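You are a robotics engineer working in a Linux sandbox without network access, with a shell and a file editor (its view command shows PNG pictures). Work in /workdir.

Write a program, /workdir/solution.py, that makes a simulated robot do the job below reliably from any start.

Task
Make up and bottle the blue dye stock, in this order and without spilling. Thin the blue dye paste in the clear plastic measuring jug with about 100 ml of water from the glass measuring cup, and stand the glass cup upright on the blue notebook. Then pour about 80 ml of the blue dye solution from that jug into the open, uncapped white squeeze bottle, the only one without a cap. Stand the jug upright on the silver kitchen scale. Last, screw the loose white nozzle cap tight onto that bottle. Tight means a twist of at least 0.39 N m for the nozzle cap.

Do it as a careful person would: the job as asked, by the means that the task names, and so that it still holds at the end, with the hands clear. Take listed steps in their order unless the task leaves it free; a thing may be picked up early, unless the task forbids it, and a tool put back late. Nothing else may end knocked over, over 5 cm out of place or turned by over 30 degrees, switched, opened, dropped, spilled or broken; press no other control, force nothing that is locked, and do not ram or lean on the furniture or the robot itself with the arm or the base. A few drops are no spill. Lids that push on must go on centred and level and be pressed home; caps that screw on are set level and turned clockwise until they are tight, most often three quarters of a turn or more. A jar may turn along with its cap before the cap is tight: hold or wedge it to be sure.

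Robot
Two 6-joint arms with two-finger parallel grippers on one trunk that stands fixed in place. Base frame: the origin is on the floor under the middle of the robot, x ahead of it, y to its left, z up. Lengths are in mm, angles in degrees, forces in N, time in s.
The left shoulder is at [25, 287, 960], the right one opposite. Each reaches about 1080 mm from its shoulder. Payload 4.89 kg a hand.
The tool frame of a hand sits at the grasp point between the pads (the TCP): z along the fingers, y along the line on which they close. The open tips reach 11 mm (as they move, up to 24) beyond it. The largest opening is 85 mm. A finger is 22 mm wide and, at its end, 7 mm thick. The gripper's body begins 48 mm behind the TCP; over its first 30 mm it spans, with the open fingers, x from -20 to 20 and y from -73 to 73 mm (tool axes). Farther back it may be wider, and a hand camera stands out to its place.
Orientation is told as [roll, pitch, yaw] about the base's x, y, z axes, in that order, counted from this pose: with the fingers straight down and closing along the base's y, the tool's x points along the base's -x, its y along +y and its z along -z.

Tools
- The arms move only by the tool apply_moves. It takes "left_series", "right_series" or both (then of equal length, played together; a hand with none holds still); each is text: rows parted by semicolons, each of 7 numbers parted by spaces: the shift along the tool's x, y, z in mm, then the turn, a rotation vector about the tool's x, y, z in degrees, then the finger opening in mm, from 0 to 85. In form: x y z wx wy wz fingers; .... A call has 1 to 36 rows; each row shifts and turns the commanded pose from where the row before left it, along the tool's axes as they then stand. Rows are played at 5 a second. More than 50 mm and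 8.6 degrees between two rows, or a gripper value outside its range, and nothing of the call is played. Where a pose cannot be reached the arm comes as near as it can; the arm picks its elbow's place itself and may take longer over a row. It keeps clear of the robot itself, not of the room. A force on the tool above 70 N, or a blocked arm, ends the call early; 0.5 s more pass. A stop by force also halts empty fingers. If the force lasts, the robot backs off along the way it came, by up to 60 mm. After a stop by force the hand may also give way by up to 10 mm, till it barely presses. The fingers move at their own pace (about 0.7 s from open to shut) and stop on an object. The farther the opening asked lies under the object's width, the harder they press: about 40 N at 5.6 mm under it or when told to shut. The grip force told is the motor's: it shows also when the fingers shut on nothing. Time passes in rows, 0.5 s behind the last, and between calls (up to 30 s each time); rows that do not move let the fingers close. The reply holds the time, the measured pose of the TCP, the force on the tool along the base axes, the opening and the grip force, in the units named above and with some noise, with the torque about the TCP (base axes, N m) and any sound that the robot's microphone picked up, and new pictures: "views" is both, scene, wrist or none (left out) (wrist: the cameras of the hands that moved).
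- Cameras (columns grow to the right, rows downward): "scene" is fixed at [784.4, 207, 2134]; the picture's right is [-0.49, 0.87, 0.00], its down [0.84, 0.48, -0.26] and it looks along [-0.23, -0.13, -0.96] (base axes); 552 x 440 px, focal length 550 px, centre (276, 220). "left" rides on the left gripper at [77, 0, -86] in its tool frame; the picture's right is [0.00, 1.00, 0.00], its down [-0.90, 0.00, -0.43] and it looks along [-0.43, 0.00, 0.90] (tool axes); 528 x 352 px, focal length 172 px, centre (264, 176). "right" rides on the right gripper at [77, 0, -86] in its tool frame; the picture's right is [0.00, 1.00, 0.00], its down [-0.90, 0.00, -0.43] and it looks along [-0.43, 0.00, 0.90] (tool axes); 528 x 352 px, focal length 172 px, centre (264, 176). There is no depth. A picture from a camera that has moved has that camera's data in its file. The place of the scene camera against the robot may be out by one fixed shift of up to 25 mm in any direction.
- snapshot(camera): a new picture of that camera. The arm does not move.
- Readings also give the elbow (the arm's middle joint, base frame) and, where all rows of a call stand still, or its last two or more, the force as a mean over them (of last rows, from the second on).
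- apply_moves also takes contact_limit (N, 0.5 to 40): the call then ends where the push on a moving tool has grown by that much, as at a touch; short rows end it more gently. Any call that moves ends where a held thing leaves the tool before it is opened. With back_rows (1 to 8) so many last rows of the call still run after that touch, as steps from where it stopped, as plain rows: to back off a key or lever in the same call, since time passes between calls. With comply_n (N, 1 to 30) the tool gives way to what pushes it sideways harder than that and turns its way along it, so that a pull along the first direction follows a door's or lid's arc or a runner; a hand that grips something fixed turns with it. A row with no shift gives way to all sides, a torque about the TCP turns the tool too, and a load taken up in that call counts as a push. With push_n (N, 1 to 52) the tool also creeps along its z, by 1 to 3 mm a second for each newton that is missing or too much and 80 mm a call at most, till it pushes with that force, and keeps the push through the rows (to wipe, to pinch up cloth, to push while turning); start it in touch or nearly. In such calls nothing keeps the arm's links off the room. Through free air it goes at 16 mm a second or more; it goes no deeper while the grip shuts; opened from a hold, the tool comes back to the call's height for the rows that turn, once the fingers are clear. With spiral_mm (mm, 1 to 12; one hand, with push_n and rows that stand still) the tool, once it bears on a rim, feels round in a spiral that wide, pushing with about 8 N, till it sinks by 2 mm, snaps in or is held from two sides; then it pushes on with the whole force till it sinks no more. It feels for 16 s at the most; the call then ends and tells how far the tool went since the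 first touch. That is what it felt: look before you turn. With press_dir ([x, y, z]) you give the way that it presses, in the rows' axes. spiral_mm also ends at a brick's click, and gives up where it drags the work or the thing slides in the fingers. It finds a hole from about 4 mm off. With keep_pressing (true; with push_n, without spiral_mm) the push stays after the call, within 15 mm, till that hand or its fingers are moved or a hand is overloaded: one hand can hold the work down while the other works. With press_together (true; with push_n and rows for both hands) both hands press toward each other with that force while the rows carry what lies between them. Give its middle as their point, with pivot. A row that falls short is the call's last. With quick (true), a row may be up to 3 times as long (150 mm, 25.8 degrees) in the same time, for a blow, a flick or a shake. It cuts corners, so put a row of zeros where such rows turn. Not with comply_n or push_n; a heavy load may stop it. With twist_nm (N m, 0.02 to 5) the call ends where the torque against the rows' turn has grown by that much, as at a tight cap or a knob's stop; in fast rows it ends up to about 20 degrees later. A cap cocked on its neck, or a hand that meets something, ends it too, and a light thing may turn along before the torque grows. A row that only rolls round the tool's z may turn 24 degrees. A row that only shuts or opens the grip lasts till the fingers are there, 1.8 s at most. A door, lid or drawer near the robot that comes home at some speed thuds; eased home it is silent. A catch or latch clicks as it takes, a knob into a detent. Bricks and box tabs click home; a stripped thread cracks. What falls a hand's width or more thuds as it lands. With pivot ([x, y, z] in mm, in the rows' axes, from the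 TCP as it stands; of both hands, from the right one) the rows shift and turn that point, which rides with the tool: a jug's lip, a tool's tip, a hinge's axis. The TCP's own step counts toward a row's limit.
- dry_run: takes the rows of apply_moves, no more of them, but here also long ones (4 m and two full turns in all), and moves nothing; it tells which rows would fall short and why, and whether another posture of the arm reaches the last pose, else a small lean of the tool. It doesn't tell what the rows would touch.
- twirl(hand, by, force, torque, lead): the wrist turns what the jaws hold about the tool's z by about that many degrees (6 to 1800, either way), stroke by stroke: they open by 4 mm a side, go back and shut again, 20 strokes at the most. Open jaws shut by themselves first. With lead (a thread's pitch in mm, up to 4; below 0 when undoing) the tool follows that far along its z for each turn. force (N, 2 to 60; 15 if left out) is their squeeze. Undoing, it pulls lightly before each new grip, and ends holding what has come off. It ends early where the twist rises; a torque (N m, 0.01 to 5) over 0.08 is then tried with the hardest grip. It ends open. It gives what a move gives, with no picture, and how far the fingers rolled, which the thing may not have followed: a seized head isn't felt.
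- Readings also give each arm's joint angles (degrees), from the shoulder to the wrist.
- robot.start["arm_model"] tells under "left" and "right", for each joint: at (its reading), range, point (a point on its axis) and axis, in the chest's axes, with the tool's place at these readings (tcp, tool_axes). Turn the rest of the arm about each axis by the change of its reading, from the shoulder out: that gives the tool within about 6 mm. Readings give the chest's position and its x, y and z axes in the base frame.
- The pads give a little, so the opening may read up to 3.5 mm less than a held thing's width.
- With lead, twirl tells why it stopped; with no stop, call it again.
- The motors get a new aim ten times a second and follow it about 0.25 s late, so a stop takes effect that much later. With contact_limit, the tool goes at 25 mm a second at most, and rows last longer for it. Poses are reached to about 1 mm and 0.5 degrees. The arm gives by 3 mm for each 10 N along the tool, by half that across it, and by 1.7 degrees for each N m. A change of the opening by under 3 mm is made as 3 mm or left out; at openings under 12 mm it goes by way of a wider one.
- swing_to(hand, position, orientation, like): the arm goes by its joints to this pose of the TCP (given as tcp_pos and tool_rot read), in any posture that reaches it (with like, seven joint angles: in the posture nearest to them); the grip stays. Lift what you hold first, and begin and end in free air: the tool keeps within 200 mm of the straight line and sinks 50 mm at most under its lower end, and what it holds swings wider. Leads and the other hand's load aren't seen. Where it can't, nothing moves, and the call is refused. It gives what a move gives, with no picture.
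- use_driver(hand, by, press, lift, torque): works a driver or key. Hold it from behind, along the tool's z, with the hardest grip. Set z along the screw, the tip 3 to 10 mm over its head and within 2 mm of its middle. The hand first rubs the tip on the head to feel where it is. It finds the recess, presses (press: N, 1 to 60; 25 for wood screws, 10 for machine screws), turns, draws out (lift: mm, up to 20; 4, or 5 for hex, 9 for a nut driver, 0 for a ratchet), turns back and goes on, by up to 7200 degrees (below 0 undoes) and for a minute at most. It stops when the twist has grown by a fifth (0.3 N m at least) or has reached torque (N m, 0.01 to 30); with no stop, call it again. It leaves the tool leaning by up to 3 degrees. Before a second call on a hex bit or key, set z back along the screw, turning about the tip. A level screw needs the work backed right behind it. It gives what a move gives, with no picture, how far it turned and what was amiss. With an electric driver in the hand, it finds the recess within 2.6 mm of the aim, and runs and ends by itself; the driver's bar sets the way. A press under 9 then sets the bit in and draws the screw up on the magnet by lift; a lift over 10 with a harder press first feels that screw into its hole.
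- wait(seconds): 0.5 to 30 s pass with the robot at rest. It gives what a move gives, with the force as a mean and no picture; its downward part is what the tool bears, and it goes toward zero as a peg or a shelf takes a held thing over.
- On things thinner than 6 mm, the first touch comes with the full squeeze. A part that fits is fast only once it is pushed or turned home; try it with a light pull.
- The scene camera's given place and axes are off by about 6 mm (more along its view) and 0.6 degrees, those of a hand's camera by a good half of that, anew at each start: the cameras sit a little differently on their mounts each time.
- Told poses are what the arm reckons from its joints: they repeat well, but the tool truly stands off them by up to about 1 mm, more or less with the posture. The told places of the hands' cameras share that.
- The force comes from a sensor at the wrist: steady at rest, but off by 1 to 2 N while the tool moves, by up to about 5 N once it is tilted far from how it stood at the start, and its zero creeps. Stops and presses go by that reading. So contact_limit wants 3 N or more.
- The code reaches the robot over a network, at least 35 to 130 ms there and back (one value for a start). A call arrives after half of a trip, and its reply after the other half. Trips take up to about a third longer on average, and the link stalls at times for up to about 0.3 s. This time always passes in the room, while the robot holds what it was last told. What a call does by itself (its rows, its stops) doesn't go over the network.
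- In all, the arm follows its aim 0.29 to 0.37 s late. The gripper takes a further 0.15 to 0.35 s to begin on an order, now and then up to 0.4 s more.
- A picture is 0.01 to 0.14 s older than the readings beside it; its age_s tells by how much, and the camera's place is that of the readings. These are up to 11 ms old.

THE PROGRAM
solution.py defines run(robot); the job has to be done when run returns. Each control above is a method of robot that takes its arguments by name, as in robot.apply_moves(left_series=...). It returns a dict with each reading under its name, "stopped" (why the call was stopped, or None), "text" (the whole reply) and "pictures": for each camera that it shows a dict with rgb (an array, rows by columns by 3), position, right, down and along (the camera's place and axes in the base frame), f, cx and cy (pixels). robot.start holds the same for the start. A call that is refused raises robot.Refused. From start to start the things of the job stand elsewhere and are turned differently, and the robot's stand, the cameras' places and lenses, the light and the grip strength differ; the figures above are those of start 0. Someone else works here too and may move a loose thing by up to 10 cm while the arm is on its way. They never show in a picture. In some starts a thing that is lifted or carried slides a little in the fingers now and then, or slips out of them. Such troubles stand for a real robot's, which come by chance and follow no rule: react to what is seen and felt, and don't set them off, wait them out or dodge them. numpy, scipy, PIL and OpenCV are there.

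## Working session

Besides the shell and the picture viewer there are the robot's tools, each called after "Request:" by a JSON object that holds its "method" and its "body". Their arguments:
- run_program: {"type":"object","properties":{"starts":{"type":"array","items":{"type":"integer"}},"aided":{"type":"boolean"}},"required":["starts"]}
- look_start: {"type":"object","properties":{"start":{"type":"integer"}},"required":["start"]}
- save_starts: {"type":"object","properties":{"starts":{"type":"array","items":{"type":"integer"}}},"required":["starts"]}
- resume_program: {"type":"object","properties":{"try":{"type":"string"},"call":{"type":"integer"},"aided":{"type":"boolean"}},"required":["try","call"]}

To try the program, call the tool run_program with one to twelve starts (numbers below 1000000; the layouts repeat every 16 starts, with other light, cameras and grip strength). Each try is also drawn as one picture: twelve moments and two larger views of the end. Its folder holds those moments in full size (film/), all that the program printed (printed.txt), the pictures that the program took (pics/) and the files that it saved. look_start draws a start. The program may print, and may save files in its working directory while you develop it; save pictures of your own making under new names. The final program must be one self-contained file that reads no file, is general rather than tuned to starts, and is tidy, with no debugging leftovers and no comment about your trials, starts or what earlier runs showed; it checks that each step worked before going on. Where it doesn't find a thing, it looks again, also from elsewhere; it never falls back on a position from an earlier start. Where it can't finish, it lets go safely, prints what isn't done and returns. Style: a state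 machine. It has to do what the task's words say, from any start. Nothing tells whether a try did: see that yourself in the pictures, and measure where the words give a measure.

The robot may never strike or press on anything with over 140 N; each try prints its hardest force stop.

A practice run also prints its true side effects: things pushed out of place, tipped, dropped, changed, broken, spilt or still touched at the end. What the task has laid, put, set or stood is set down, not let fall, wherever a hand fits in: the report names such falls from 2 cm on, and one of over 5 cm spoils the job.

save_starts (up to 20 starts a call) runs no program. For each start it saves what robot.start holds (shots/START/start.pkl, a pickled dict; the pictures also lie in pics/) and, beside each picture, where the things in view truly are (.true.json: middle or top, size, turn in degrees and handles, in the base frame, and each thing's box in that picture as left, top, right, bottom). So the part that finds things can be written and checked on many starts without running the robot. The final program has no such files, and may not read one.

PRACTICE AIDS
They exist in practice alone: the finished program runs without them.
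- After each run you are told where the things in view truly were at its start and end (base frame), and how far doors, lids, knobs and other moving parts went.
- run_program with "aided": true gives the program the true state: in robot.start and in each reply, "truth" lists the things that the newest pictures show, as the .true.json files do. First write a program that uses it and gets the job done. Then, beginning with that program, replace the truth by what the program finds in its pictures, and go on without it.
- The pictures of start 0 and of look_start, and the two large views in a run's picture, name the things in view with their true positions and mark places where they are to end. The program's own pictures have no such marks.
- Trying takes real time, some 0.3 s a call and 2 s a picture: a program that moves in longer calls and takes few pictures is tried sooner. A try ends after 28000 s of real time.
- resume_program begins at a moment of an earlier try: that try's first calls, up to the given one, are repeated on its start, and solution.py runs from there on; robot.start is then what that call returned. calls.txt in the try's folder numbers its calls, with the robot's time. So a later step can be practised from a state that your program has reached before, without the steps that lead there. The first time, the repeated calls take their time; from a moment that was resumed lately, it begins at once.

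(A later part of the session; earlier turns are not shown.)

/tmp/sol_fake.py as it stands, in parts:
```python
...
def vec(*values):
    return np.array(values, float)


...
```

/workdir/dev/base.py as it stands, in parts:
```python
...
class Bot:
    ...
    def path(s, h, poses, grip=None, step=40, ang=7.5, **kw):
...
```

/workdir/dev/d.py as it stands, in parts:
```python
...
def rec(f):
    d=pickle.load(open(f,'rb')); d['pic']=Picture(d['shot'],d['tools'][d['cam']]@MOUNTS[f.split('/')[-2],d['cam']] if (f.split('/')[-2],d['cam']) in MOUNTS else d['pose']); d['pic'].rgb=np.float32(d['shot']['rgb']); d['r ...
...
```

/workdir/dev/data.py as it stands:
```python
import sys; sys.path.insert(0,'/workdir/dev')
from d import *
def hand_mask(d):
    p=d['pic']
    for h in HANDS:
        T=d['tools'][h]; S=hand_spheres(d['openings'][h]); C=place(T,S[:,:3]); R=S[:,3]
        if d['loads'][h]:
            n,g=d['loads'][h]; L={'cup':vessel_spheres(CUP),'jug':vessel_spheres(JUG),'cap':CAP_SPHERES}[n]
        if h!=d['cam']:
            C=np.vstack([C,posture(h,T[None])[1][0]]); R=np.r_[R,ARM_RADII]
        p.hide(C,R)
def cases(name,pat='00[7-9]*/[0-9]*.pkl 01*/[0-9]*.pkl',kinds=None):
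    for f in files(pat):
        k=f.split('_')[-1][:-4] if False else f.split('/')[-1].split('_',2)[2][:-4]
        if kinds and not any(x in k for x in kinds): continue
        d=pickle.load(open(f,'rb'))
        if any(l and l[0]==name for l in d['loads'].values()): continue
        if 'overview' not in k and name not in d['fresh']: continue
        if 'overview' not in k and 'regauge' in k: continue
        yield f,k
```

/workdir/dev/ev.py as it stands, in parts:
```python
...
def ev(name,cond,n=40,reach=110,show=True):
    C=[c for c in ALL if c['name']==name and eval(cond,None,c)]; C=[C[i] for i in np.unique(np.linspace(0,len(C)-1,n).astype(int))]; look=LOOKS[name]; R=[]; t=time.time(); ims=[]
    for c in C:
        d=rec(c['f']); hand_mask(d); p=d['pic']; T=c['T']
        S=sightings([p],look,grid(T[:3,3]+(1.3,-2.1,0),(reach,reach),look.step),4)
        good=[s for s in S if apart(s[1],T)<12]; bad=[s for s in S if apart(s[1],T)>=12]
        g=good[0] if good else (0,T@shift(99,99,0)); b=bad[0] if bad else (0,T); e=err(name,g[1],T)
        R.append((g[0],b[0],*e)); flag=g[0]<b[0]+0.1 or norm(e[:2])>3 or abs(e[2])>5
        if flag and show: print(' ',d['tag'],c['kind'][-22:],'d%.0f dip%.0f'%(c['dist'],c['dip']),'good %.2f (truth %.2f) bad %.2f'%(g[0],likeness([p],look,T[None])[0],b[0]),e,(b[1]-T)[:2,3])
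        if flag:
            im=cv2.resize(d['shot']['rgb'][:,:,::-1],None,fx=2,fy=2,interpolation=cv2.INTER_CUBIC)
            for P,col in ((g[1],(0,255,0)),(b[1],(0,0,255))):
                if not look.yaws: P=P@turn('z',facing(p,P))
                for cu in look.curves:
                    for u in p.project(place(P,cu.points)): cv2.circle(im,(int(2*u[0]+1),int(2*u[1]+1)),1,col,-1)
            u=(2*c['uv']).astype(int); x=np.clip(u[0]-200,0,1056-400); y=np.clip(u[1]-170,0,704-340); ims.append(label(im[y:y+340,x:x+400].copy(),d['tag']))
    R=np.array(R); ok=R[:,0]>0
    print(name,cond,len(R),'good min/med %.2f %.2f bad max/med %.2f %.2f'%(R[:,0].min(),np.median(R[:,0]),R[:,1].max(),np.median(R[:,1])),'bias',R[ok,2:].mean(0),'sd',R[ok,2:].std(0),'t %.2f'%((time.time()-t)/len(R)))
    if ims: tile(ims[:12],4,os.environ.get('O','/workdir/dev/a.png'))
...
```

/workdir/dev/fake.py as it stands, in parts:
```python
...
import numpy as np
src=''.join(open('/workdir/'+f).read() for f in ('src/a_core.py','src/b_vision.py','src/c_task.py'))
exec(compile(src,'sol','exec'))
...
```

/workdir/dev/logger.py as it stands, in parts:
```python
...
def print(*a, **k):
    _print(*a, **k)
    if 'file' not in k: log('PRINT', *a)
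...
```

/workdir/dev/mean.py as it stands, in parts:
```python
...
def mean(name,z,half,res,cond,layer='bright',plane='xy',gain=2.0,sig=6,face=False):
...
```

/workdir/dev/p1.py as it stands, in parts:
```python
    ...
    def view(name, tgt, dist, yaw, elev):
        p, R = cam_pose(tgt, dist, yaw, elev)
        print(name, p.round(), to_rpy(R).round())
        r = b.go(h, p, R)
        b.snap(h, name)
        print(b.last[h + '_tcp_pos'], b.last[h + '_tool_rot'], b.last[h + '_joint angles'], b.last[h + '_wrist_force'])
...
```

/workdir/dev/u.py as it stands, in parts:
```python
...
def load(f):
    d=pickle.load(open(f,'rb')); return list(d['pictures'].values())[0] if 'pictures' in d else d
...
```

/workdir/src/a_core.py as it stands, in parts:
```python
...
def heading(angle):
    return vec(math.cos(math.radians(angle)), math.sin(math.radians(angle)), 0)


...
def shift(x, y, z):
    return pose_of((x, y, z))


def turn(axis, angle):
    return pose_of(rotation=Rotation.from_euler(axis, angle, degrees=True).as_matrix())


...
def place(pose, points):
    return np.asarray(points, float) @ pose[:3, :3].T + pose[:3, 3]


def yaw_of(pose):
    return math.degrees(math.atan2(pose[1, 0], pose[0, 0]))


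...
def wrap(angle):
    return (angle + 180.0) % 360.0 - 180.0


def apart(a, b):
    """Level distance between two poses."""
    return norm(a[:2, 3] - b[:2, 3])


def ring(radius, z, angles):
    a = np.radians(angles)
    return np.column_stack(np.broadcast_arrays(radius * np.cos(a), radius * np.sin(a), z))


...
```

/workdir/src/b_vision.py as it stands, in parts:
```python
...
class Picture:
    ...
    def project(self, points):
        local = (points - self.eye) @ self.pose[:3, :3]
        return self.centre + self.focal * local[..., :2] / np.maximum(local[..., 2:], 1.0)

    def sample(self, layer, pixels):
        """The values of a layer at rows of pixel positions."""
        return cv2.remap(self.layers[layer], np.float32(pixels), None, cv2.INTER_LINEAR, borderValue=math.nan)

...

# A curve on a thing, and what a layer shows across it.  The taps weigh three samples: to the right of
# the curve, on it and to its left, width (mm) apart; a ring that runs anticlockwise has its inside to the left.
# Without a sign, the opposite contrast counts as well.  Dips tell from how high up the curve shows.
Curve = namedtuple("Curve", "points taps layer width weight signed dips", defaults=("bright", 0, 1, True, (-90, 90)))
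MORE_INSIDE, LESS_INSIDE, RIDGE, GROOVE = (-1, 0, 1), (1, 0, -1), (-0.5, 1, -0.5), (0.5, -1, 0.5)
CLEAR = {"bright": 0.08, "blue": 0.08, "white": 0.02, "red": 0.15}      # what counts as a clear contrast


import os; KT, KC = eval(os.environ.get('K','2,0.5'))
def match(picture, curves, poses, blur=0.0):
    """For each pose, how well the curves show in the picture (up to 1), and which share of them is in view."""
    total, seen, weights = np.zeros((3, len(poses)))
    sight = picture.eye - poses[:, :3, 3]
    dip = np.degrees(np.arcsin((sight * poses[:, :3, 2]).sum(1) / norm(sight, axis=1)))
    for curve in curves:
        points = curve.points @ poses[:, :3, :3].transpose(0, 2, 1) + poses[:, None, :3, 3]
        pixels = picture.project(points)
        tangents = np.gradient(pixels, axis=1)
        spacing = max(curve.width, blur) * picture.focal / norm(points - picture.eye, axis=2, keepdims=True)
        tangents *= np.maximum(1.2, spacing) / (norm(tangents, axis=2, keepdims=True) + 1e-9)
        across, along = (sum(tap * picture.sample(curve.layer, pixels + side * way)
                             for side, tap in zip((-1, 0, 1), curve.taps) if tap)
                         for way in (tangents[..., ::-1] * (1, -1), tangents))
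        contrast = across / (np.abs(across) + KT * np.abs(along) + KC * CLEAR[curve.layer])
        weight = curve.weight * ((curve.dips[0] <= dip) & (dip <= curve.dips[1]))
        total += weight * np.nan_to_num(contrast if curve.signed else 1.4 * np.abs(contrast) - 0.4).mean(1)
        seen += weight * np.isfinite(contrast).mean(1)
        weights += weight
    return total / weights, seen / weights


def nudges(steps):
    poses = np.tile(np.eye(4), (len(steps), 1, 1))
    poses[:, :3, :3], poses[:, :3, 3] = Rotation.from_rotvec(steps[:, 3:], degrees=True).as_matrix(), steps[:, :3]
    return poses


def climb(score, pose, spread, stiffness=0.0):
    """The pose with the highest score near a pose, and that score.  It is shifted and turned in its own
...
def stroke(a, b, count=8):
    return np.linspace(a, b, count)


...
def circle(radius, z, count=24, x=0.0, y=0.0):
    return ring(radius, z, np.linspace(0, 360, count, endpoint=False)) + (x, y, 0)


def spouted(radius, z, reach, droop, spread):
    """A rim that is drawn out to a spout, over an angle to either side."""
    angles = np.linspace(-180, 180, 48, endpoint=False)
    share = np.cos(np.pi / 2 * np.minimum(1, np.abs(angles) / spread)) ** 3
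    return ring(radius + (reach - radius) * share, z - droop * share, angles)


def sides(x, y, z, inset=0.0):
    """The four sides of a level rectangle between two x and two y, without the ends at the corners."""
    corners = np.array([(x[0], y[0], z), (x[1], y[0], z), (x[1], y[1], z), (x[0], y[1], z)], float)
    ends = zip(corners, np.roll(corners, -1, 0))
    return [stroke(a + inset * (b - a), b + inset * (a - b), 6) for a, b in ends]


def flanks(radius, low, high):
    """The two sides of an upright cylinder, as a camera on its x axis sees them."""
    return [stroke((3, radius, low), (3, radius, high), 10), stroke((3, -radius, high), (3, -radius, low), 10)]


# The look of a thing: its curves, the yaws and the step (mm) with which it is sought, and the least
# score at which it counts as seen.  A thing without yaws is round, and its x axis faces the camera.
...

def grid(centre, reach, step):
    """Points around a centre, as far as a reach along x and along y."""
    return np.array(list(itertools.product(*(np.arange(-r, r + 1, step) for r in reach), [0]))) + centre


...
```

```bash
cd /workdir && python3 - <<'E'
s=open('src/b_vision.py').read()
a=s.index('# A curve on a thing'); b=s.index('def nudges')
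s=s[:a]+'''# A curve on a thing, and what a layer shows across it.  The taps weigh three samples: to the right of
# the curve, on it and to its left, width (mm) apart; a ring that runs anticlockwise has its inside to the left.
# A curve that faces is turned about the thing's axis so that x points to the camera.
Curve = namedtuple("Curve", "points taps layer width weight faces", defaults=("bright", 0, 1, False))
MORE, LESS, EITHER, RIDGE, GROOVE = (-1, 0, 1), (1, 0, -1), (-1.5, 0, 1.5), (-0.5, 1, -0.5), (0.5, -1, 0.5)
CLEAR = {"bright": 0.04, "blue": 0.04, "white": 0.01, "red": 0.1}       # what counts as a clear contrast


def match(picture, curves, poses, blur=0.0):
    """For each pose, how well the curves show in the picture (up to 1), and which share of them is in view."""
    total, seen = np.zeros((2, len(poses)))
    x, y = ((picture.eye - poses[:, None, :3, 3]) @ poses[:, :3, :2])[:, 0].T
    facing = poses @ nudges(np.degrees(np.arctan2(y, x))[:, None] * vec(0, 0, 0, 0, 0, 1))
    for curve in curves:
        frames = facing if curve.faces else poses
        points = curve.points @ frames[:, :3, :3].transpose(0, 2, 1) + frames[:, None, :3, 3]
        pixels = picture.project(points)
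        tangents = np.gradient(pixels, axis=1)
        spacing = max(curve.width, blur) * picture.focal / norm(points - picture.eye, axis=2, keepdims=True)
        tangents *= np.maximum(1.2, spacing) / (norm(tangents, axis=2, keepdims=True) + 1e-9)
        across, along = (sum(tap * picture.sample(curve.layer, pixels + side * way)
                             for side, tap in zip((-1, 0, 1), curve.taps) if tap)
                         for way in (tangents[..., ::-1] * (1, -1), tangents))
        contrast = across / (np.abs(across) + 2 * np.abs(along) + CLEAR[curve.layer])
        total += curve.weight * np.nan_to_num(1.3 * np.abs(contrast) - 0.3 if curve.taps is EITHER else contrast).mean(1)
        seen += curve.weight * np.isfinite(contrast).mean(1)
    weight = sum(curve.weight for curve in curves)
    return total / weight, seen / weight


'''+s[b:]
s=s.replace('MORE_INSIDE','MORE').replace('LESS_INSIDE','LESS')
a=s.index('# The look of a thing'); b=s.index('def grid')
s=s[:a]+'''# The look of a thing: its curves, the step (mm) and the number of yaws with which it is sought (none for
# a round thing), and the least score at which it counts as seen.
Look = namedtuple("Look", "curves step yaws least")
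LOOKS = {
    "cup": Look([Curve(spouted(39.5, 81, 48, 0, 45), LESS, "bright", 2, 3),
                 Curve(circle(31, 52), MORE, "bright", 3, 1.5),
                 Curve(circle(5, 72, 8, -60), LESS, "bright", 3, 1)], 5, 1, 0.3),
    "jug": Look([Curve(spouted(55, 112, 64, 5, 45), RIDGE, "bright", 3, 3),
                 Curve(spouted(55, 112, 64, 5, 45), RIDGE, "white", 3, 2),
                 Curve(circle(39, 14), MORE, "blue", 7, 2),
                 *(Curve(side, MORE, "white", 3, 0.4) for side in sides((-84, -60), (-11, 11), 105)[::2])],
                5, 1, 0.3),
    "bottle": Look([Curve(circle(14.7, 161), LESS, "bright", 1.5, 2),
                    Curve(ring(25.5, 140, range(70, 291, 10)), MORE, "white", 2, 1, True),
                    Curve(ring(25.5, 140, range(70, 291, 10)), EITHER, "bright", 1.5, 1, True),
                    Curve(ring(25.5, 2, range(-70, 71, 10)), MORE, "white", 3, 1, True),
                    *(Curve(side, MORE, "white", 3, 1, True) for side in flanks(25.5, 5, 135)),
                    *(Curve(side, EITHER, "bright", 1.5, 0.7, True) for side in flanks(25.5, 5, 135))],
                   4, 0, 0.3),
    "cap": Look([Curve(circle(18.5, 12), MORE, "bright", 2, 1),
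                 Curve(circle(18.5, 11), MORE, "white", 3, 1),
                 Curve(circle(5, 16, 8), LESS, "bright", 2.5, 1)], 3, 0, 0.3),
    "notebook": Look([Curve(side, MORE, "blue", 4) for side in sides((-75, 75), (-104, 104), 12, 0.08)], 14, 24, 0.3),
    "scale": Look([*(Curve(side, MORE, "white", 4) for side in sides((-126, 91), (-84, 84), 18, 0.12)),
                   *(Curve(side, EITHER, "bright", 3, 1) for side in sides((-126, 91), (-84, 84), 18, 0.12)),
                   *(Curve(side, LESS, "white", 4, 0.7) for side in sides((-116, -91), (-30, 30), 18, 0.12)),
                   Curve(circle(9, 18, 8, -104, -55), LESS, "bright", 3)], 12, 24, 0.3),
}


def likeness(pictures, curves, poses, blur=0.0):
    """For each pose, how much some pictures look as they would with a thing there."""
    total, seen = np.zeros((2, len(poses)))
    for picture in pictures:
        near = np.flatnonzero((np.abs(picture.project(poses[:, :3, 3]) / picture.centre - 1) < 1.4).all(1))
        for part in (near[i:i + 4000] for i in range(0, len(near), 4000)):
            score, share = match(picture, curves, poses[part], blur)
            total[part] += score
            seen[part] += share
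    return 1.3 * total / (seen + 0.3)


def sightings(pictures, look, spots, count):
    """The likeliest poses of a thing that stands near one of some spots, as pairs of score and pose."""
    def score(poses):
        return likeness(pictures, look.curves, poses)

    def placed(spots, yaws):
        return nudges(np.array([(*spot, 0, 0, 360 * k / yaws) for spot in spots for k in range(yaws)]))

    poses, found = placed(spots, look.yaws or 1), []
    scores = likeness(pictures, look.curves, poses, 0.6 * look.step)
    spread = vec(0.6 * look.step, 0.6 * look.step, 0, 0, 0, 8 if look.yaws else 0)
    for _ in range(count):
        pose = poses[scores.argmax()]
        scores[norm(poses[:, :2, 3] - pose[:2, 3], axis=1) < 3 * look.step] = -1
        if look.yaws == 1:
            turned = pose @ placed(grid(0, (7.5, 7.5), 2.5), 36)
            pose = turned[score(turned).argmax()]
        found.append(climb(score, pose, spread)[::-1])
    return sorted(found, key=lambda sighting: -sighting[0])


'''+s[b:]
open('src/b_vision.py','w').write(s)
s=open('dev/ev.py').read()
s=s.replace("likeness([p],look,T","likeness([p],look.curves,T").replace('''                if not look.yaws: P=P@turn('z',facing(p,P))
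''','').replace("place(P,cu.points)","place(P@turn('z',facing(p,P)*cu.faces),cu.points)")
s=s.replace("and eval(cond,None,c)]","and relevant(c) and eval(cond,None,c)]")
open('dev/ev.py','w').write(s)
open('dev/data.py','a').write('''
def relevant(c):
    k,n=c['kind'],c['name']
    if 'overview' in k: return True
    if 'inspect' in k or k=='stand_jug': return c['dip']>(82 if n not in('notebook','scale') else 60) and c['dist']<420
    if n=='cup': return k in('take_cup-take','fetch-take-confirm') and c['dist']<200
    if n=='cap': return k in('take_cap-take','fetch-take-confirm') and c['dist']<200
    if n=='jug': return k in('take_jug-take','fetch-take-confirm','pour-confirm') and c['dist']<290
    if n=='bottle': return k in('pour-confirm','seat_cap-hold_bottle-confirm') and c['dist']<290 and abs(c['uv'][0]-264)<50
    return k=='stand-confirm'
''')
E
cat > dev/learn.py <<'E'
import sys,time; sys.path.insert(0,'/workdir/dev')
from data import *
from scipy.optimize import minimize
ALL=pickle.load(open('/workdir/dev/cases.pkl','rb'))
NEAR,FAR=range(-60,61,10),range(120,241,10)
def arcs(r,z): return [(f'[circle({r}, {z})]',False),(f'[ring({r}, {z}, NEAR)]',True),(f'[ring({r}, {z}, FAR)]',True),(f'[ring({r}, {z}, range(70,291,10))]',True)]
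G={'cup':[('[spouted(39.5, 81, 48, 0, 45)]',False),('[spouted(37.5, 82, 45.5, 0, 45)]',False),('[spouted(39.5, 81, 48, 0, 45)[18:31]]',False),('[spouted(37.5, 82, 45.5, 0, 45)[18:31]]',False),('[circle(5, 72, 8, -60)]',False),('[circle(6, 55, 8, -58)]',False),('[circle(6, 65, 8, -60)]',False),
   ('sides((-62,-42),(-5,5),76)[::2]',False),('sides((-62,-42),(-0.01,0.01),76)[:1]',False),('[stroke((-60,0,30),(-61,0,72))]',False)]+[a for r,z in((39.5,81),(31,52),(33,70),(32,2),(29,8),(35,45)) for a in arcs(r,z)]+[(f'flanks({r}, {a}, {b}, {r2})',True) for r,r2,a,b in((33,40,5,78),(26,33,10,75),(30,37,10,78))],
 'jug':[('[spouted(55, 112, 64, 5, 45)]',False),('[spouted(53.5, 112, 62.5, 5, 45)]',False),('[spouted(56.5, 112, 65.5, 5, 45)]',False),('[spouted(55, 112, 64, 5, 45)[18:31]]',False),('sides((-84, -60), (-11, 11), 105)[::2]',False),('sides((-86, -60), (-11, 11), 103)[3:]',False),('[stroke((-88,0,40),(-88,0,95))]',False)]+[a for r,z in((39,14),(40,2),(40,20)) for a in arcs(r,z)]+[('flanks(41, 5, 105, 54)',True)],
 'bottle':[a for r,z in((14.7,161),(16,161),(17,160),(25.5,140),(25.5,2),(23,2),(17,147),(21,145)) for a in arcs(r,z)]+[(f'flanks({r}, {a}, {b})',True) for r,a,b in((25.5,5,135),(25.5,5,60),(25.5,70,135),(17,148,160),(24,5,135))]+[('[circle(4, 161, 8)]',False),('[circle(8, 161, 12)]',False)],
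 'cap':[a for r,z in((18.5,12),(18.5,10),(19,0),(18.7,6)) for a in arcs(r,z)]+[(f'[circle({r}, {z}, 8)]',False) for r,z in((5,16),(4,19),(3,22),(6,14),(2,30))]+[('[stroke((0,0,14),(0,0,32),5)]',False),('flanks(5, 13, 32, 2)',True),('[circle(12, 12, 16)]',False),('[circle(24, 0)]',False)],
 'notebook':[('sides((-75, 75), (-104, 104), 12, 0.08)',False),('sides((-75, 75), (-104, 104), 12, 0.02)',False)],
 'scale':[('sides((-126, 91), (-84, 84), 18, 0.12)',False),('sides((-116, -91), (-30, 30), 18, 0.12)',False),('[circle(9, 18, 8, -104, -55)]',False),('[circle(7, 18, 8, -104, -55)]',False),('[stroke((-104,-20,18),(-104,20,18))]',False),('[stroke((73,-22,18),(73,22,18))]',False),('sides((-123, 88), (-81, 81), 18, 0.12)',False)]}
name=sys.argv[1]; N=int(sys.argv[2]); widths={'cap':(1.5,3,5),'scale':(2,4,8),'notebook':(2,4,8)}.get(name,(1.5,3,6))
D=[(g,t,l,w,f) for g,f in G[name] for t in('MORE','EITHER','RIDGE') for l in(('bright','white','blue') if t!='EITHER' else('bright',)) for w in widths]
CU=[[Curve(p,eval(t),l,w,1,f) for p in eval(g)] for g,t,l,w,f in D]
C=[c for c in ALL if c['name']==name and relevant(c)]
if len(sys.argv)>3: C=[c for c in C if eval(sys.argv[3],None,c)]
C=[C[i] for i in np.unique(np.linspace(0,len(C)-1,110).astype(int))]; print(len(C),len(D),Counter(c['kind'][-12:] for c in C))
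look=LOOKS[name]; P=[]
for c in C:
    d=rec(c['f']); hand_mask(d); P.append(d['pic'])
def feats(p,poses):
    F=[match(p,cu,poses) for cu in CU]; seen=np.mean([f[1] for f in F],0)
    return np.array([f[0] for f in F]).T*(1.3/(seen+0.3))[:,None]
X=[];Y=[];I=[]
def mine(look,first):
    for i,(c,p) in enumerate(zip(C,P)):
        T=c['T']; far='overview' in c['kind']; rng=np.random.default_rng(i+len(X)); r=260 if far else 130
        S=sightings([p],look,grid(T[:3,3]+(*rng.uniform(-9,9,2),0),(r,r),look.step*(1.3 if far else 1)),6 if look.yaws!=1 else 4)
        poses=[s[1] for s in S if apart(s[1],T)>(8 if c['dip']>30 else 14) or (look.yaws==1 and abs(wrap(yaw_of(s[1])-yaw_of(T)))>25 and not far)]
        if first:
            poses+=[T@shift(*(look.step*rng.uniform(1,1.6)*(1.5 if far else 1)*heading(a if c['dip']>30 else facing(p,T)+90*(-1)**(a//90)))) for a in range(0,360,90)]
            if look.yaws==1 and not far: poses+=[T@turn('z',a) for a in(15,-15,60,180)]
            poses=[T]+poses
        X.extend(feats(p,np.array(poses))); Y.extend([first]+[0]*(len(poses)-1)); I.extend([i]*len(poses))
def fit(cols,x,y,w0=None):
    sw=np.where(y,1/y.sum(),1/(1-y).sum()); A=np.c_[x[:,cols],np.ones(len(x))]; s=2*y-1
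    def f(w):
        m=s*(A@w); reg=2e-4*np.r_[w[:-1],0]
        return (sw*np.logaddexp(0,-m)).sum()+reg@w, A.T@(-sw*s/(1+np.exp(np.minimum(m,50))))+2*reg
    r=minimize(f,np.r_[np.ones(len(cols)),-2] if w0 is None else w0,jac=True,method='L-BFGS-B',bounds=[(0,None)]*len(cols)+[(None,None)]); return r.fun,r.x,-sw*s/(1+np.exp(np.minimum(s*(A@r.x),50)))
ALT={'MORE':'LESS','RIDGE':'GROOVE'}
for it in range(2):
    mine(look,it==0); x=np.array(X); y=np.array(Y,int); x=np.c_[x,-x*np.array([d[1]!='EITHER' for d in D])]; cols=[]; g=fit([0],x*0,y)[2]
    def best(cols,g):
        xs=x-x.mean(0)
        if cols: xs=xs-xs[:,cols]@np.linalg.lstsq(xs[:,cols],xs,rcond=None)[0]
        cand=np.argsort((g@xs)/(xs.std(0)+0.01))[:25]
        return min(((fit(cols+[k],x,y),k) for k in cand if k not in cols),key=lambda r:r[0][0])
    for n in range(N):
        (loss,w,g),k=best(cols,g); cols.append(k)
    for n in range(N):
        cols.pop(0); (loss,w,g),k=best(cols,fit(cols,x,y)[2]); cols.append(k)
    sel=[(D[k%len(D)],k>=len(D),wk/w[:-1].sum()*10) for k,wk in zip(cols,w)]
    look=look._replace(curves=[Curve(p,eval(ALT[t] if neg else t),l,wd,wk/len(eval(gm)),f) for (gm,t,l,wd,f),neg,wk in sel for p in eval(gm)])
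    s=x[:,cols]@w[:-1]/w[:-1].sum(); print('loss %.3f thr %.2f'%(loss,-w[-1]/w[:-1].sum()),'pos',np.percentile(s[y==1],[0,5,25,50]).round(2).tolist(),'neg',np.percentile(s[y==0],[50,95,99,100]).round(2).tolist())
for (gm,t,l,wd,f),neg,wk in sorted(sel): print(f'  Curve({gm}, {ALT[t] if neg else t}, "{l}", {wd}, {wk:.1f}{", True"*f}),')
I=np.array(I); kinds=np.array([C[i]['kind'][-12:] for i in I])
for k in sorted(set(kinds)): print('  ',k,'pos',np.percentile(s[(y==1)&(kinds==k)],[0,20,50]).round(2).tolist(),'neg max %.2f'%s[(y==0)&(kinds==k)].max())
E
python3 - <<'E'
s=open('/workdir/src/b_vision.py').read()
s=s.replace('''def flanks(radius, low, high):
    """The two sides of an upright cylinder, as a camera on its x axis sees them."""
    return [stroke((3, radius, low), (3, radius, high), 10), stroke((3, -radius, high), (3, -radius, low), 10)]
''','''def flanks(radius, low, high, top_radius=None):
    """The two sides of an upright cylinder or cone, as a camera on its x axis sees them."""
    side = stroke(ring(radius, low, [83])[0], ring(top_radius or radius, high, [83])[0], 10)
    return [side, side[::-1] * (1, -1, 1)]
''')
open('/workdir/src/b_vision.py','w').write(s)
E
export OMP_NUM_THREADS=1 OPENBLAS_NUM_THREADS=1
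(time timeout 570 python3 dev/learn.py cap 4; timeout 400 python3 dev/learn.py jug 6) > /tmp/1.txt 2>&1 &
(time timeout 570 python3 dev/learn.py bottle 8) > /tmp/2.txt 2>&1; wait; cat /tmp/1.txt /tmp/2.txt
```

```text
90 525 Counter({'vey-overview': 36, 'etch-inspect': 14, 'take-confirm': 14, '_cap-inspect': 13, 'ake_cap-take': 13})
loss 0.296 thr 0.16 pos [0.13, 0.17, 0.23, 0.29] neg [0.04, 0.16, 0.23, 0.26]
loss 0.402 thr 0.20 pos [-0.04, 0.17, 0.29, 0.33] neg [0.08, 0.2, 0.25, 0.36]
  Curve([circle(18.5, 10)], GROOVE, "bright", 3, 3.2),
  Curve([circle(18.5, 12)], MORE, "bright", 1.5, 2.9),
  Curve([circle(3, 22, 8)], LESS, "bright", 5, 2.0),
  Curve([circle(6, 14, 8)], EITHER, "bright", 1.5, 1.9),
   _cap-inspect pos [0.24, 0.28, 0.32] neg max 0.26
   ake_cap-take pos [0.28, 0.38, 0.41] neg max 0.25
   etch-inspect pos [0.26, 0.28, 0.32] neg max 0.28
   take-confirm pos [0.29, 0.31, 0.34] neg max 0.36
   vey-overview pos [-0.04, 0.2, 0.3] neg max 0.29

real	2m25.179s
user	2m14.522s
sys	0m9.270s
110 420 Counter({'vey-overview': 23, 'ater-inspect': 16, '_jug-inspect': 15, 'pour-confirm': 14, 'ake_jug-take': 9, 'etch-inspect': 9, 'pour-inspect': 7, 'tand-inspect': 7, 'take-confirm': 6, 'stand_jug': 4})
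loss 0.216 thr 0.28 pos [0.23, 0.32, 0.36, 0.4] neg [0.13, 0.26, 0.33, 0.39]
loss 0.226 thr 0.28 pos [0.26, 0.29, 0.36, 0.39] neg [0.15, 0.26, 0.31, 0.38]
  Curve([ring(40, 2, NEAR)], EITHER, "bright", 6, 1.3, True),
  Curve([spouted(55, 112, 64, 5, 45)[18:31]], RIDGE, "bright", 6, 0.9),
  Curve([spouted(55, 112, 64, 5, 45)], RIDGE, "bright", 6, 2.2),
  Curve([stroke((-88,0,40),(-88,0,95))], RIDGE, "white", 6, 1.4),
  Curve(sides((-84, -60), (-11, 11), 105)[::2], MORE, "white", 6, 2.7),
  Curve(sides((-84, -60), (-11, 11), 105)[::2], RIDGE, "white", 6, 1.5),
   _jug-inspect pos [0.29, 0.33, 0.37] neg max 0.30
   ake_jug-take pos [0.32, 0.33, 0.36] neg max 0.29
   ater-inspect pos [0.36, 0.38, 0.4] neg max 0.29
   etch-inspect pos [0.33, 0.35, 0.39] neg max 0.27
   pour-confirm pos [0.26, 0.35, 0.4] neg max 0.38
   pour-inspect pos [0.39, 0.39, 0.39] neg max 0.31
   stand_jug pos [0.39, 0.41, 0.42] neg max 0.28
   take-confirm pos [0.29, 0.35, 0.38] neg max 0.38
   tand-inspect pos [0.36, 0.37, 0.4] neg max 0.28
   vey-overview pos [0.26, 0.34, 0.4] neg max 0.28
110 819 Counter({'vey-overview': 25, '_cap-inspect': 20, 'ttle-confirm': 20, 'pour-confirm': 16, 'ttle-inspect': 12, '_dye-inspect': 10, 'pour-inspect': 7})
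loss 0.142 thr 0.18 pos [0.19, 0.21, 0.25, 0.28] neg [0.05, 0.15, 0.18, 0.24]
loss 0.165 thr 0.24 pos [0.24, 0.28, 0.31, 0.34] neg [0.1, 0.22, 0.26, 0.33]
  Curve([circle(23, 2)], LESS, "bright", 1.5, 1.2),
  Curve([circle(23, 2)], RIDGE, "white", 6, 2.1),
  Curve([ring(14.7, 161, range(70,291,10))], EITHER, "bright", 1.5, 1.4, True),
  Curve([ring(16, 161, NEAR)], LESS, "white", 6, 0.7, True),
  Curve([ring(17, 147, FAR)], LESS, "bright", 3, 0.9, True),
  Curve([ring(17, 160, NEAR)], EITHER, "bright", 3, 1.2, True),
  Curve([ring(25.5, 140, NEAR)], EITHER, "bright", 1.5, 1.3, True),
  Curve(flanks(24, 5, 135), EITHER, "bright", 1.5, 1.2, True),
   _cap-inspect pos [0.29, 0.31, 0.33] neg max 0.29
   _dye-inspect pos [0.32, 0.36, 0.4] neg max 0.20
   pour-confirm pos [0.27, 0.3, 0.35] neg max 0.33
   pour-inspect pos [0.29, 0.32, 0.36] neg max 0.27
   ttle-confirm pos [0.27, 0.29, 0.3] neg max 0.25
   ttle-inspect pos [0.32, 0.34, 0.35] neg max 0.23
   vey-overview pos [0.24, 0.29, 0.33] neg max 0.27

real	4m43.115s
user	4m29.772s
sys	0m11.078s
```

```bash
cd /workdir && python3 - <<'E'
s=open('dev/learn.py').read()
s=s[:s.index('X=[];Y=[]')]+'''
X=np.array([feats(p,c['T'][None])[0] for c,p in zip(C,P)])
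def regime(c): return 'overview' if 'overview' in c['kind'] else 'above' if 'inspect' in c['kind'] or c['kind']=='stand_jug' else 'take' if 'take' in c['kind'] else 'side'
R=np.array([regime(c) for c in C]); regs=sorted(set(R)); sign=np.where([d[1]=='EITHER' for d in D],1,np.sign(X.mean(0))); X=X*sign
M=np.array([X[R==r].mean(0) for r in regs]); L=np.array([np.percentile(X[R==r],10,axis=0) for r in regs]); Q=(M+L)/2-np.array([0.15*(d[1]=='EITHER') for d in D])
print(regs); seen=set(); rows=[]
for q in list(Q)+[Q.mean(0)]:
    n=0
    for k in np.argsort(-q):
        key=D[k][:3]
        if key not in seen: seen.add(key); rows.append(k); n+=1
        if n>=N: break
for k in sorted(rows,key=lambda k:D[k]): print(D[k][0],{'MORE':'LESS','RIDGE':'GROOVE'}[D[k][1]] if sign[k]<0 else D[k][1],D[k][2],D[k][3],'|',' '.join('%d/%d'%(100*m,100*l) for m,l in zip(M[:,k],L[:,k])))
'''
open('dev/tab.py','w').write(s)
E
export OMP_NUM_THREADS=1 OPENBLAS_NUM_THREADS=1
(python3 dev/tab.py cap 3;  python3 dev/tab.py jug 4; python3 dev/tab.py scale 3) > /tmp/1.txt 2>&1 &
(python3 dev/tab.py bottle 7; python3 dev/tab.py cup 6) > /tmp/2.txt 2>&1; wait; cat /tmp/1.txt /tmp/2.txt | grep -v Counter
```

```text
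[np.str_('above'), np.str_('overview'), np.str_('take')]
[circle(18.5, 10)] MORE white 5 | 61/57 44/16 60/57
[circle(18.5, 12)] MORE white 5 | 61/57 43/17 59/56
[circle(18.7, 6)] MORE white 5 | 61/57 42/12 58/55
[circle(4, 19, 8)] LESS bright 5 | 26/20 42/30 48/35
[ring(18.5, 10, FAR)] MORE white 5 | 64/56 49/19 59/62
[ring(18.5, 10, range(70,291,10))] MORE white 3 | 63/59 46/18 61/62
[ring(18.5, 12, FAR)] MORE white 3 | 65/57 47/19 61/62
[ring(18.5, 12, NEAR)] MORE bright 1.5 | 54/40 38/13 63/57
[ring(18.5, 12, range(70,291,10))] MORE white 3 | 63/58 46/16 60/60
[ring(18.7, 6, NEAR)] MORE white 5 | 58/56 37/9 64/58
[ring(18.7, 6, range(70,291,10))] MORE white 3 | 63/59 42/8 54/47
flanks(5, 13, 32, 2) LESS bright 3 | 10/-33 42/30 53/47
[np.str_('above'), np.str_('overview'), np.str_('side'), np.str_('take')]
[circle(39, 14)] MORE white 6 | 86/65 52/31 45/34 40/-15
[circle(40, 2)] LESS bright 6 | 57/14 63/53 49/29 19/-8
[circle(40, 20)] MORE blue 6 | 90/80 33/8 22/15 56/14
[circle(40, 20)] MORE white 6 | 91/80 39/10 18/10 54/6
[ring(39, 14, FAR)] MORE blue 6 | 85/62 63/26 63/51 36/-24
[ring(39, 14, FAR)] MORE white 6 | 88/68 70/41 68/55 38/-25
[ring(39, 14, range(70,291,10))] MORE blue 6 | 84/62 56/30 55/44 40/-15
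[ring(39, 14, range(70,291,10))] MORE white 6 | 87/66 64/40 60/47 38/-23
[ring(40, 2, NEAR)] EITHER bright 6 | 59/31 74/63 55/10 28/0
[ring(40, 2, NEAR)] LESS bright 6 | 58/-7 79/70 57/8 28/0
[ring(40, 20, FAR)] LESS bright 6 | 85/74 26/-9 -19/-26 73/41
[ring(40, 20, FAR)] MORE white 6 | 91/76 33/-3 15/2 66/33
[ring(40, 20, NEAR)] LESS bright 6 | 86/77 46/20 36/23 60/1
[ring(40, 20, range(70,291,10))] MORE blue 6 | 89/77 37/12 32/23 61/22
[ring(40, 20, range(70,291,10))] LESS bright 6 | 85/78 38/12 -1/-10 69/29
[ring(40, 20, range(70,291,10))] MORE white 6 | 91/77 40/8 19/7 58/12
[spouted(53.5, 112, 62.5, 5, 45)] LESS bright 1.5 | 59/48 44/10 42/19 60/51
[spouted(55, 112, 64, 5, 45)] RIDGE bright 6 | 58/49 56/32 67/50 69/55
[spouted(56.5, 112, 65.5, 5, 45)] MORE bright 1.5 | 49/36 28/17 41/16 55/45
[spouted(56.5, 112, 65.5, 5, 45)] RIDGE bright 6 | 39/32 48/28 61/47 47/27
[np.str_('above'), np.str_('overview')]
[circle(7, 18, 8, -104, -55)] GROOVE bright 4 | 15/0 47/17
sides((-116, -91), (-30, 30), 18, 0.12) LESS white 8 | 18/0 54/34
sides((-123, 88), (-81, 81), 18, 0.12) EITHER bright 8 | 52/35 59/49
sides((-123, 88), (-81, 81), 18, 0.12) LESS blue 8 | 20/9 20/5
sides((-123, 88), (-81, 81), 18, 0.12) MORE white 8 | 47/30 52/43
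sides((-123, 88), (-81, 81), 18, 0.12) RIDGE white 8 | 33/21 31/18
sides((-126, 91), (-84, 84), 18, 0.12) EITHER bright 4 | 48/33 58/49
sides((-126, 91), (-84, 84), 18, 0.12) LESS blue 4 | 21/8 18/5
sides((-126, 91), (-84, 84), 18, 0.12) MORE white 4 | 48/33 50/43
[np.str_('above'), np.str_('overview'), np.str_('side')]
[circle(21, 145)] RIDGE bright 6 | 57/38 21/5 15/-14
[circle(23, 2)] RIDGE white 6 | 63/48 30/22 37/12
[circle(25.5, 2)] EITHER bright 3 | 68/55 35/18 39/15
[circle(25.5, 2)] MORE white 3 | 59/19 33/23 36/21
[ring(17, 147, NEAR)] LESS bright 3 | 61/-4 37/19 31/10
[ring(21, 145, NEAR)] MORE white 6 | 70/55 14/0 -3/-17
[ring(23, 2, FAR)] RIDGE bright 6 | -10/-76 57/38 44/-2
[ring(23, 2, FAR)] RIDGE white 6 | 67/48 21/9 23/-8
[ring(23, 2, NEAR)] EITHER bright 6 | 65/28 45/19 57/30
[ring(23, 2, NEAR)] LESS bright 3 | 37/-24 57/35 65/10
[ring(23, 2, NEAR)] RIDGE white 6 | 58/40 35/22 46/17
[ring(23, 2, range(70,291,10))] RIDGE white 6 | 67/48 26/20 32/6
[ring(25.5, 140, NEAR)] EITHER bright 1.5 | 52/38 55/46 56/15
[ring(25.5, 140, NEAR)] MORE bright 1.5 | 46/21 62/53 48/-24
[ring(25.5, 140, NEAR)] MORE white 3 | 67/61 24/6 13/-8
[ring(25.5, 2, FAR)] MORE bright 1.5 | -7/-82 55/36 44/-2
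[ring(25.5, 2, NEAR)] EITHER bright 3 | 66/54 31/13 54/24
[ring(25.5, 2, NEAR)] MORE white 1.5 | 55/9 46/25 46/17
[ring(25.5, 2, NEAR)] RIDGE bright 6 | -15/-76 51/36 54/-43
[ring(25.5, 2, range(70,291,10))] MORE white 3 | 62/20 25/18 28/10
flanks(24, 5, 135) EITHER bright 3 | -13/-19 42/26 70/56
flanks(24, 5, 135) MORE white 3 | 0/-5 45/20 40/30
flanks(25.5, 5, 135) EITHER bright 1.5 | -12/-19 47/27 63/49
flanks(25.5, 5, 135) MORE white 6 | 1/-6 53/31 41/31
flanks(25.5, 5, 60) EITHER bright 1.5 | -15/-22 45/27 71/51
flanks(25.5, 5, 60) LESS bright 1.5 | 3/-5 43/13 58/17
flanks(25.5, 5, 60) MORE white 6 | 0/-15 53/32 53/31
flanks(25.5, 70, 135) EITHER bright 1.5 | -10/-19 51/32 59/45
[np.str_('above'), np.str_('overview'), np.str_('take')]
[circle(31, 52)] MORE bright 6 | 77/71 8/-17 14/-1
[circle(33, 70)] GROOVE bright 6 | 53/42 26/2 26/19
[circle(39.5, 81)] EITHER bright 1.5 | 61/52 50/33 46/39
[circle(39.5, 81)] LESS bright 3 | 70/53 40/0 35/25
[circle(5, 72, 8, -60)] EITHER bright 6 | 0/-11 42/6 78/67
[circle(5, 72, 8, -60)] LESS bright 6 | 12/-3 46/0 82/73
[circle(6, 55, 8, -58)] LESS bright 6 | 9/-34 10/-14 74/44
[circle(6, 65, 8, -60)] EITHER bright 6 | 10/-3 39/7 79/64
[circle(6, 65, 8, -60)] LESS bright 6 | 14/-10 38/-11 83/71
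[ring(31, 52, FAR)] MORE bright 6 | 77/72 6/-41 -1/-50
[ring(31, 52, NEAR)] MORE bright 6 | 77/72 -11/-44 -2/-18
[ring(31, 52, range(70,291,10))] EITHER bright 6 | 71/64 37/20 38/29
[ring(31, 52, range(70,291,10))] MORE bright 6 | 77/72 19/-17 23/-5
[ring(35, 45, NEAR)] LESS bright 6 | -64/-80 46/25 43/36
[ring(39.5, 81, NEAR)] EITHER bright 1.5 | 61/47 43/29 53/38
[ring(39.5, 81, NEAR)] LESS bright 3 | 68/50 18/-22 48/34
[ring(39.5, 81, NEAR)] GROOVE bright 3 | -10/-48 28/-12 63/53
[ring(39.5, 81, range(70,291,10))] EITHER bright 1.5 | 59/47 53/27 39/32
[ring(39.5, 81, range(70,291,10))] LESS bright 6 | 68/54 51/14 26/13
[spouted(37.5, 82, 45.5, 0, 45)] EITHER bright 1.5 | 53/41 48/34 51/46
[spouted(37.5, 82, 45.5, 0, 45)] LESS bright 6 | 75/69 35/-6 33/23
[spouted(39.5, 81, 48, 0, 45)] EITHER bright 3 | 66/51 54/34 43/36
[spouted(39.5, 81, 48, 0, 45)] LESS bright 6 | 72/59 42/1 31/23
flanks(33, 5, 78, 40) LESS bright 6 | 0/-7 43/21 4/-11
```

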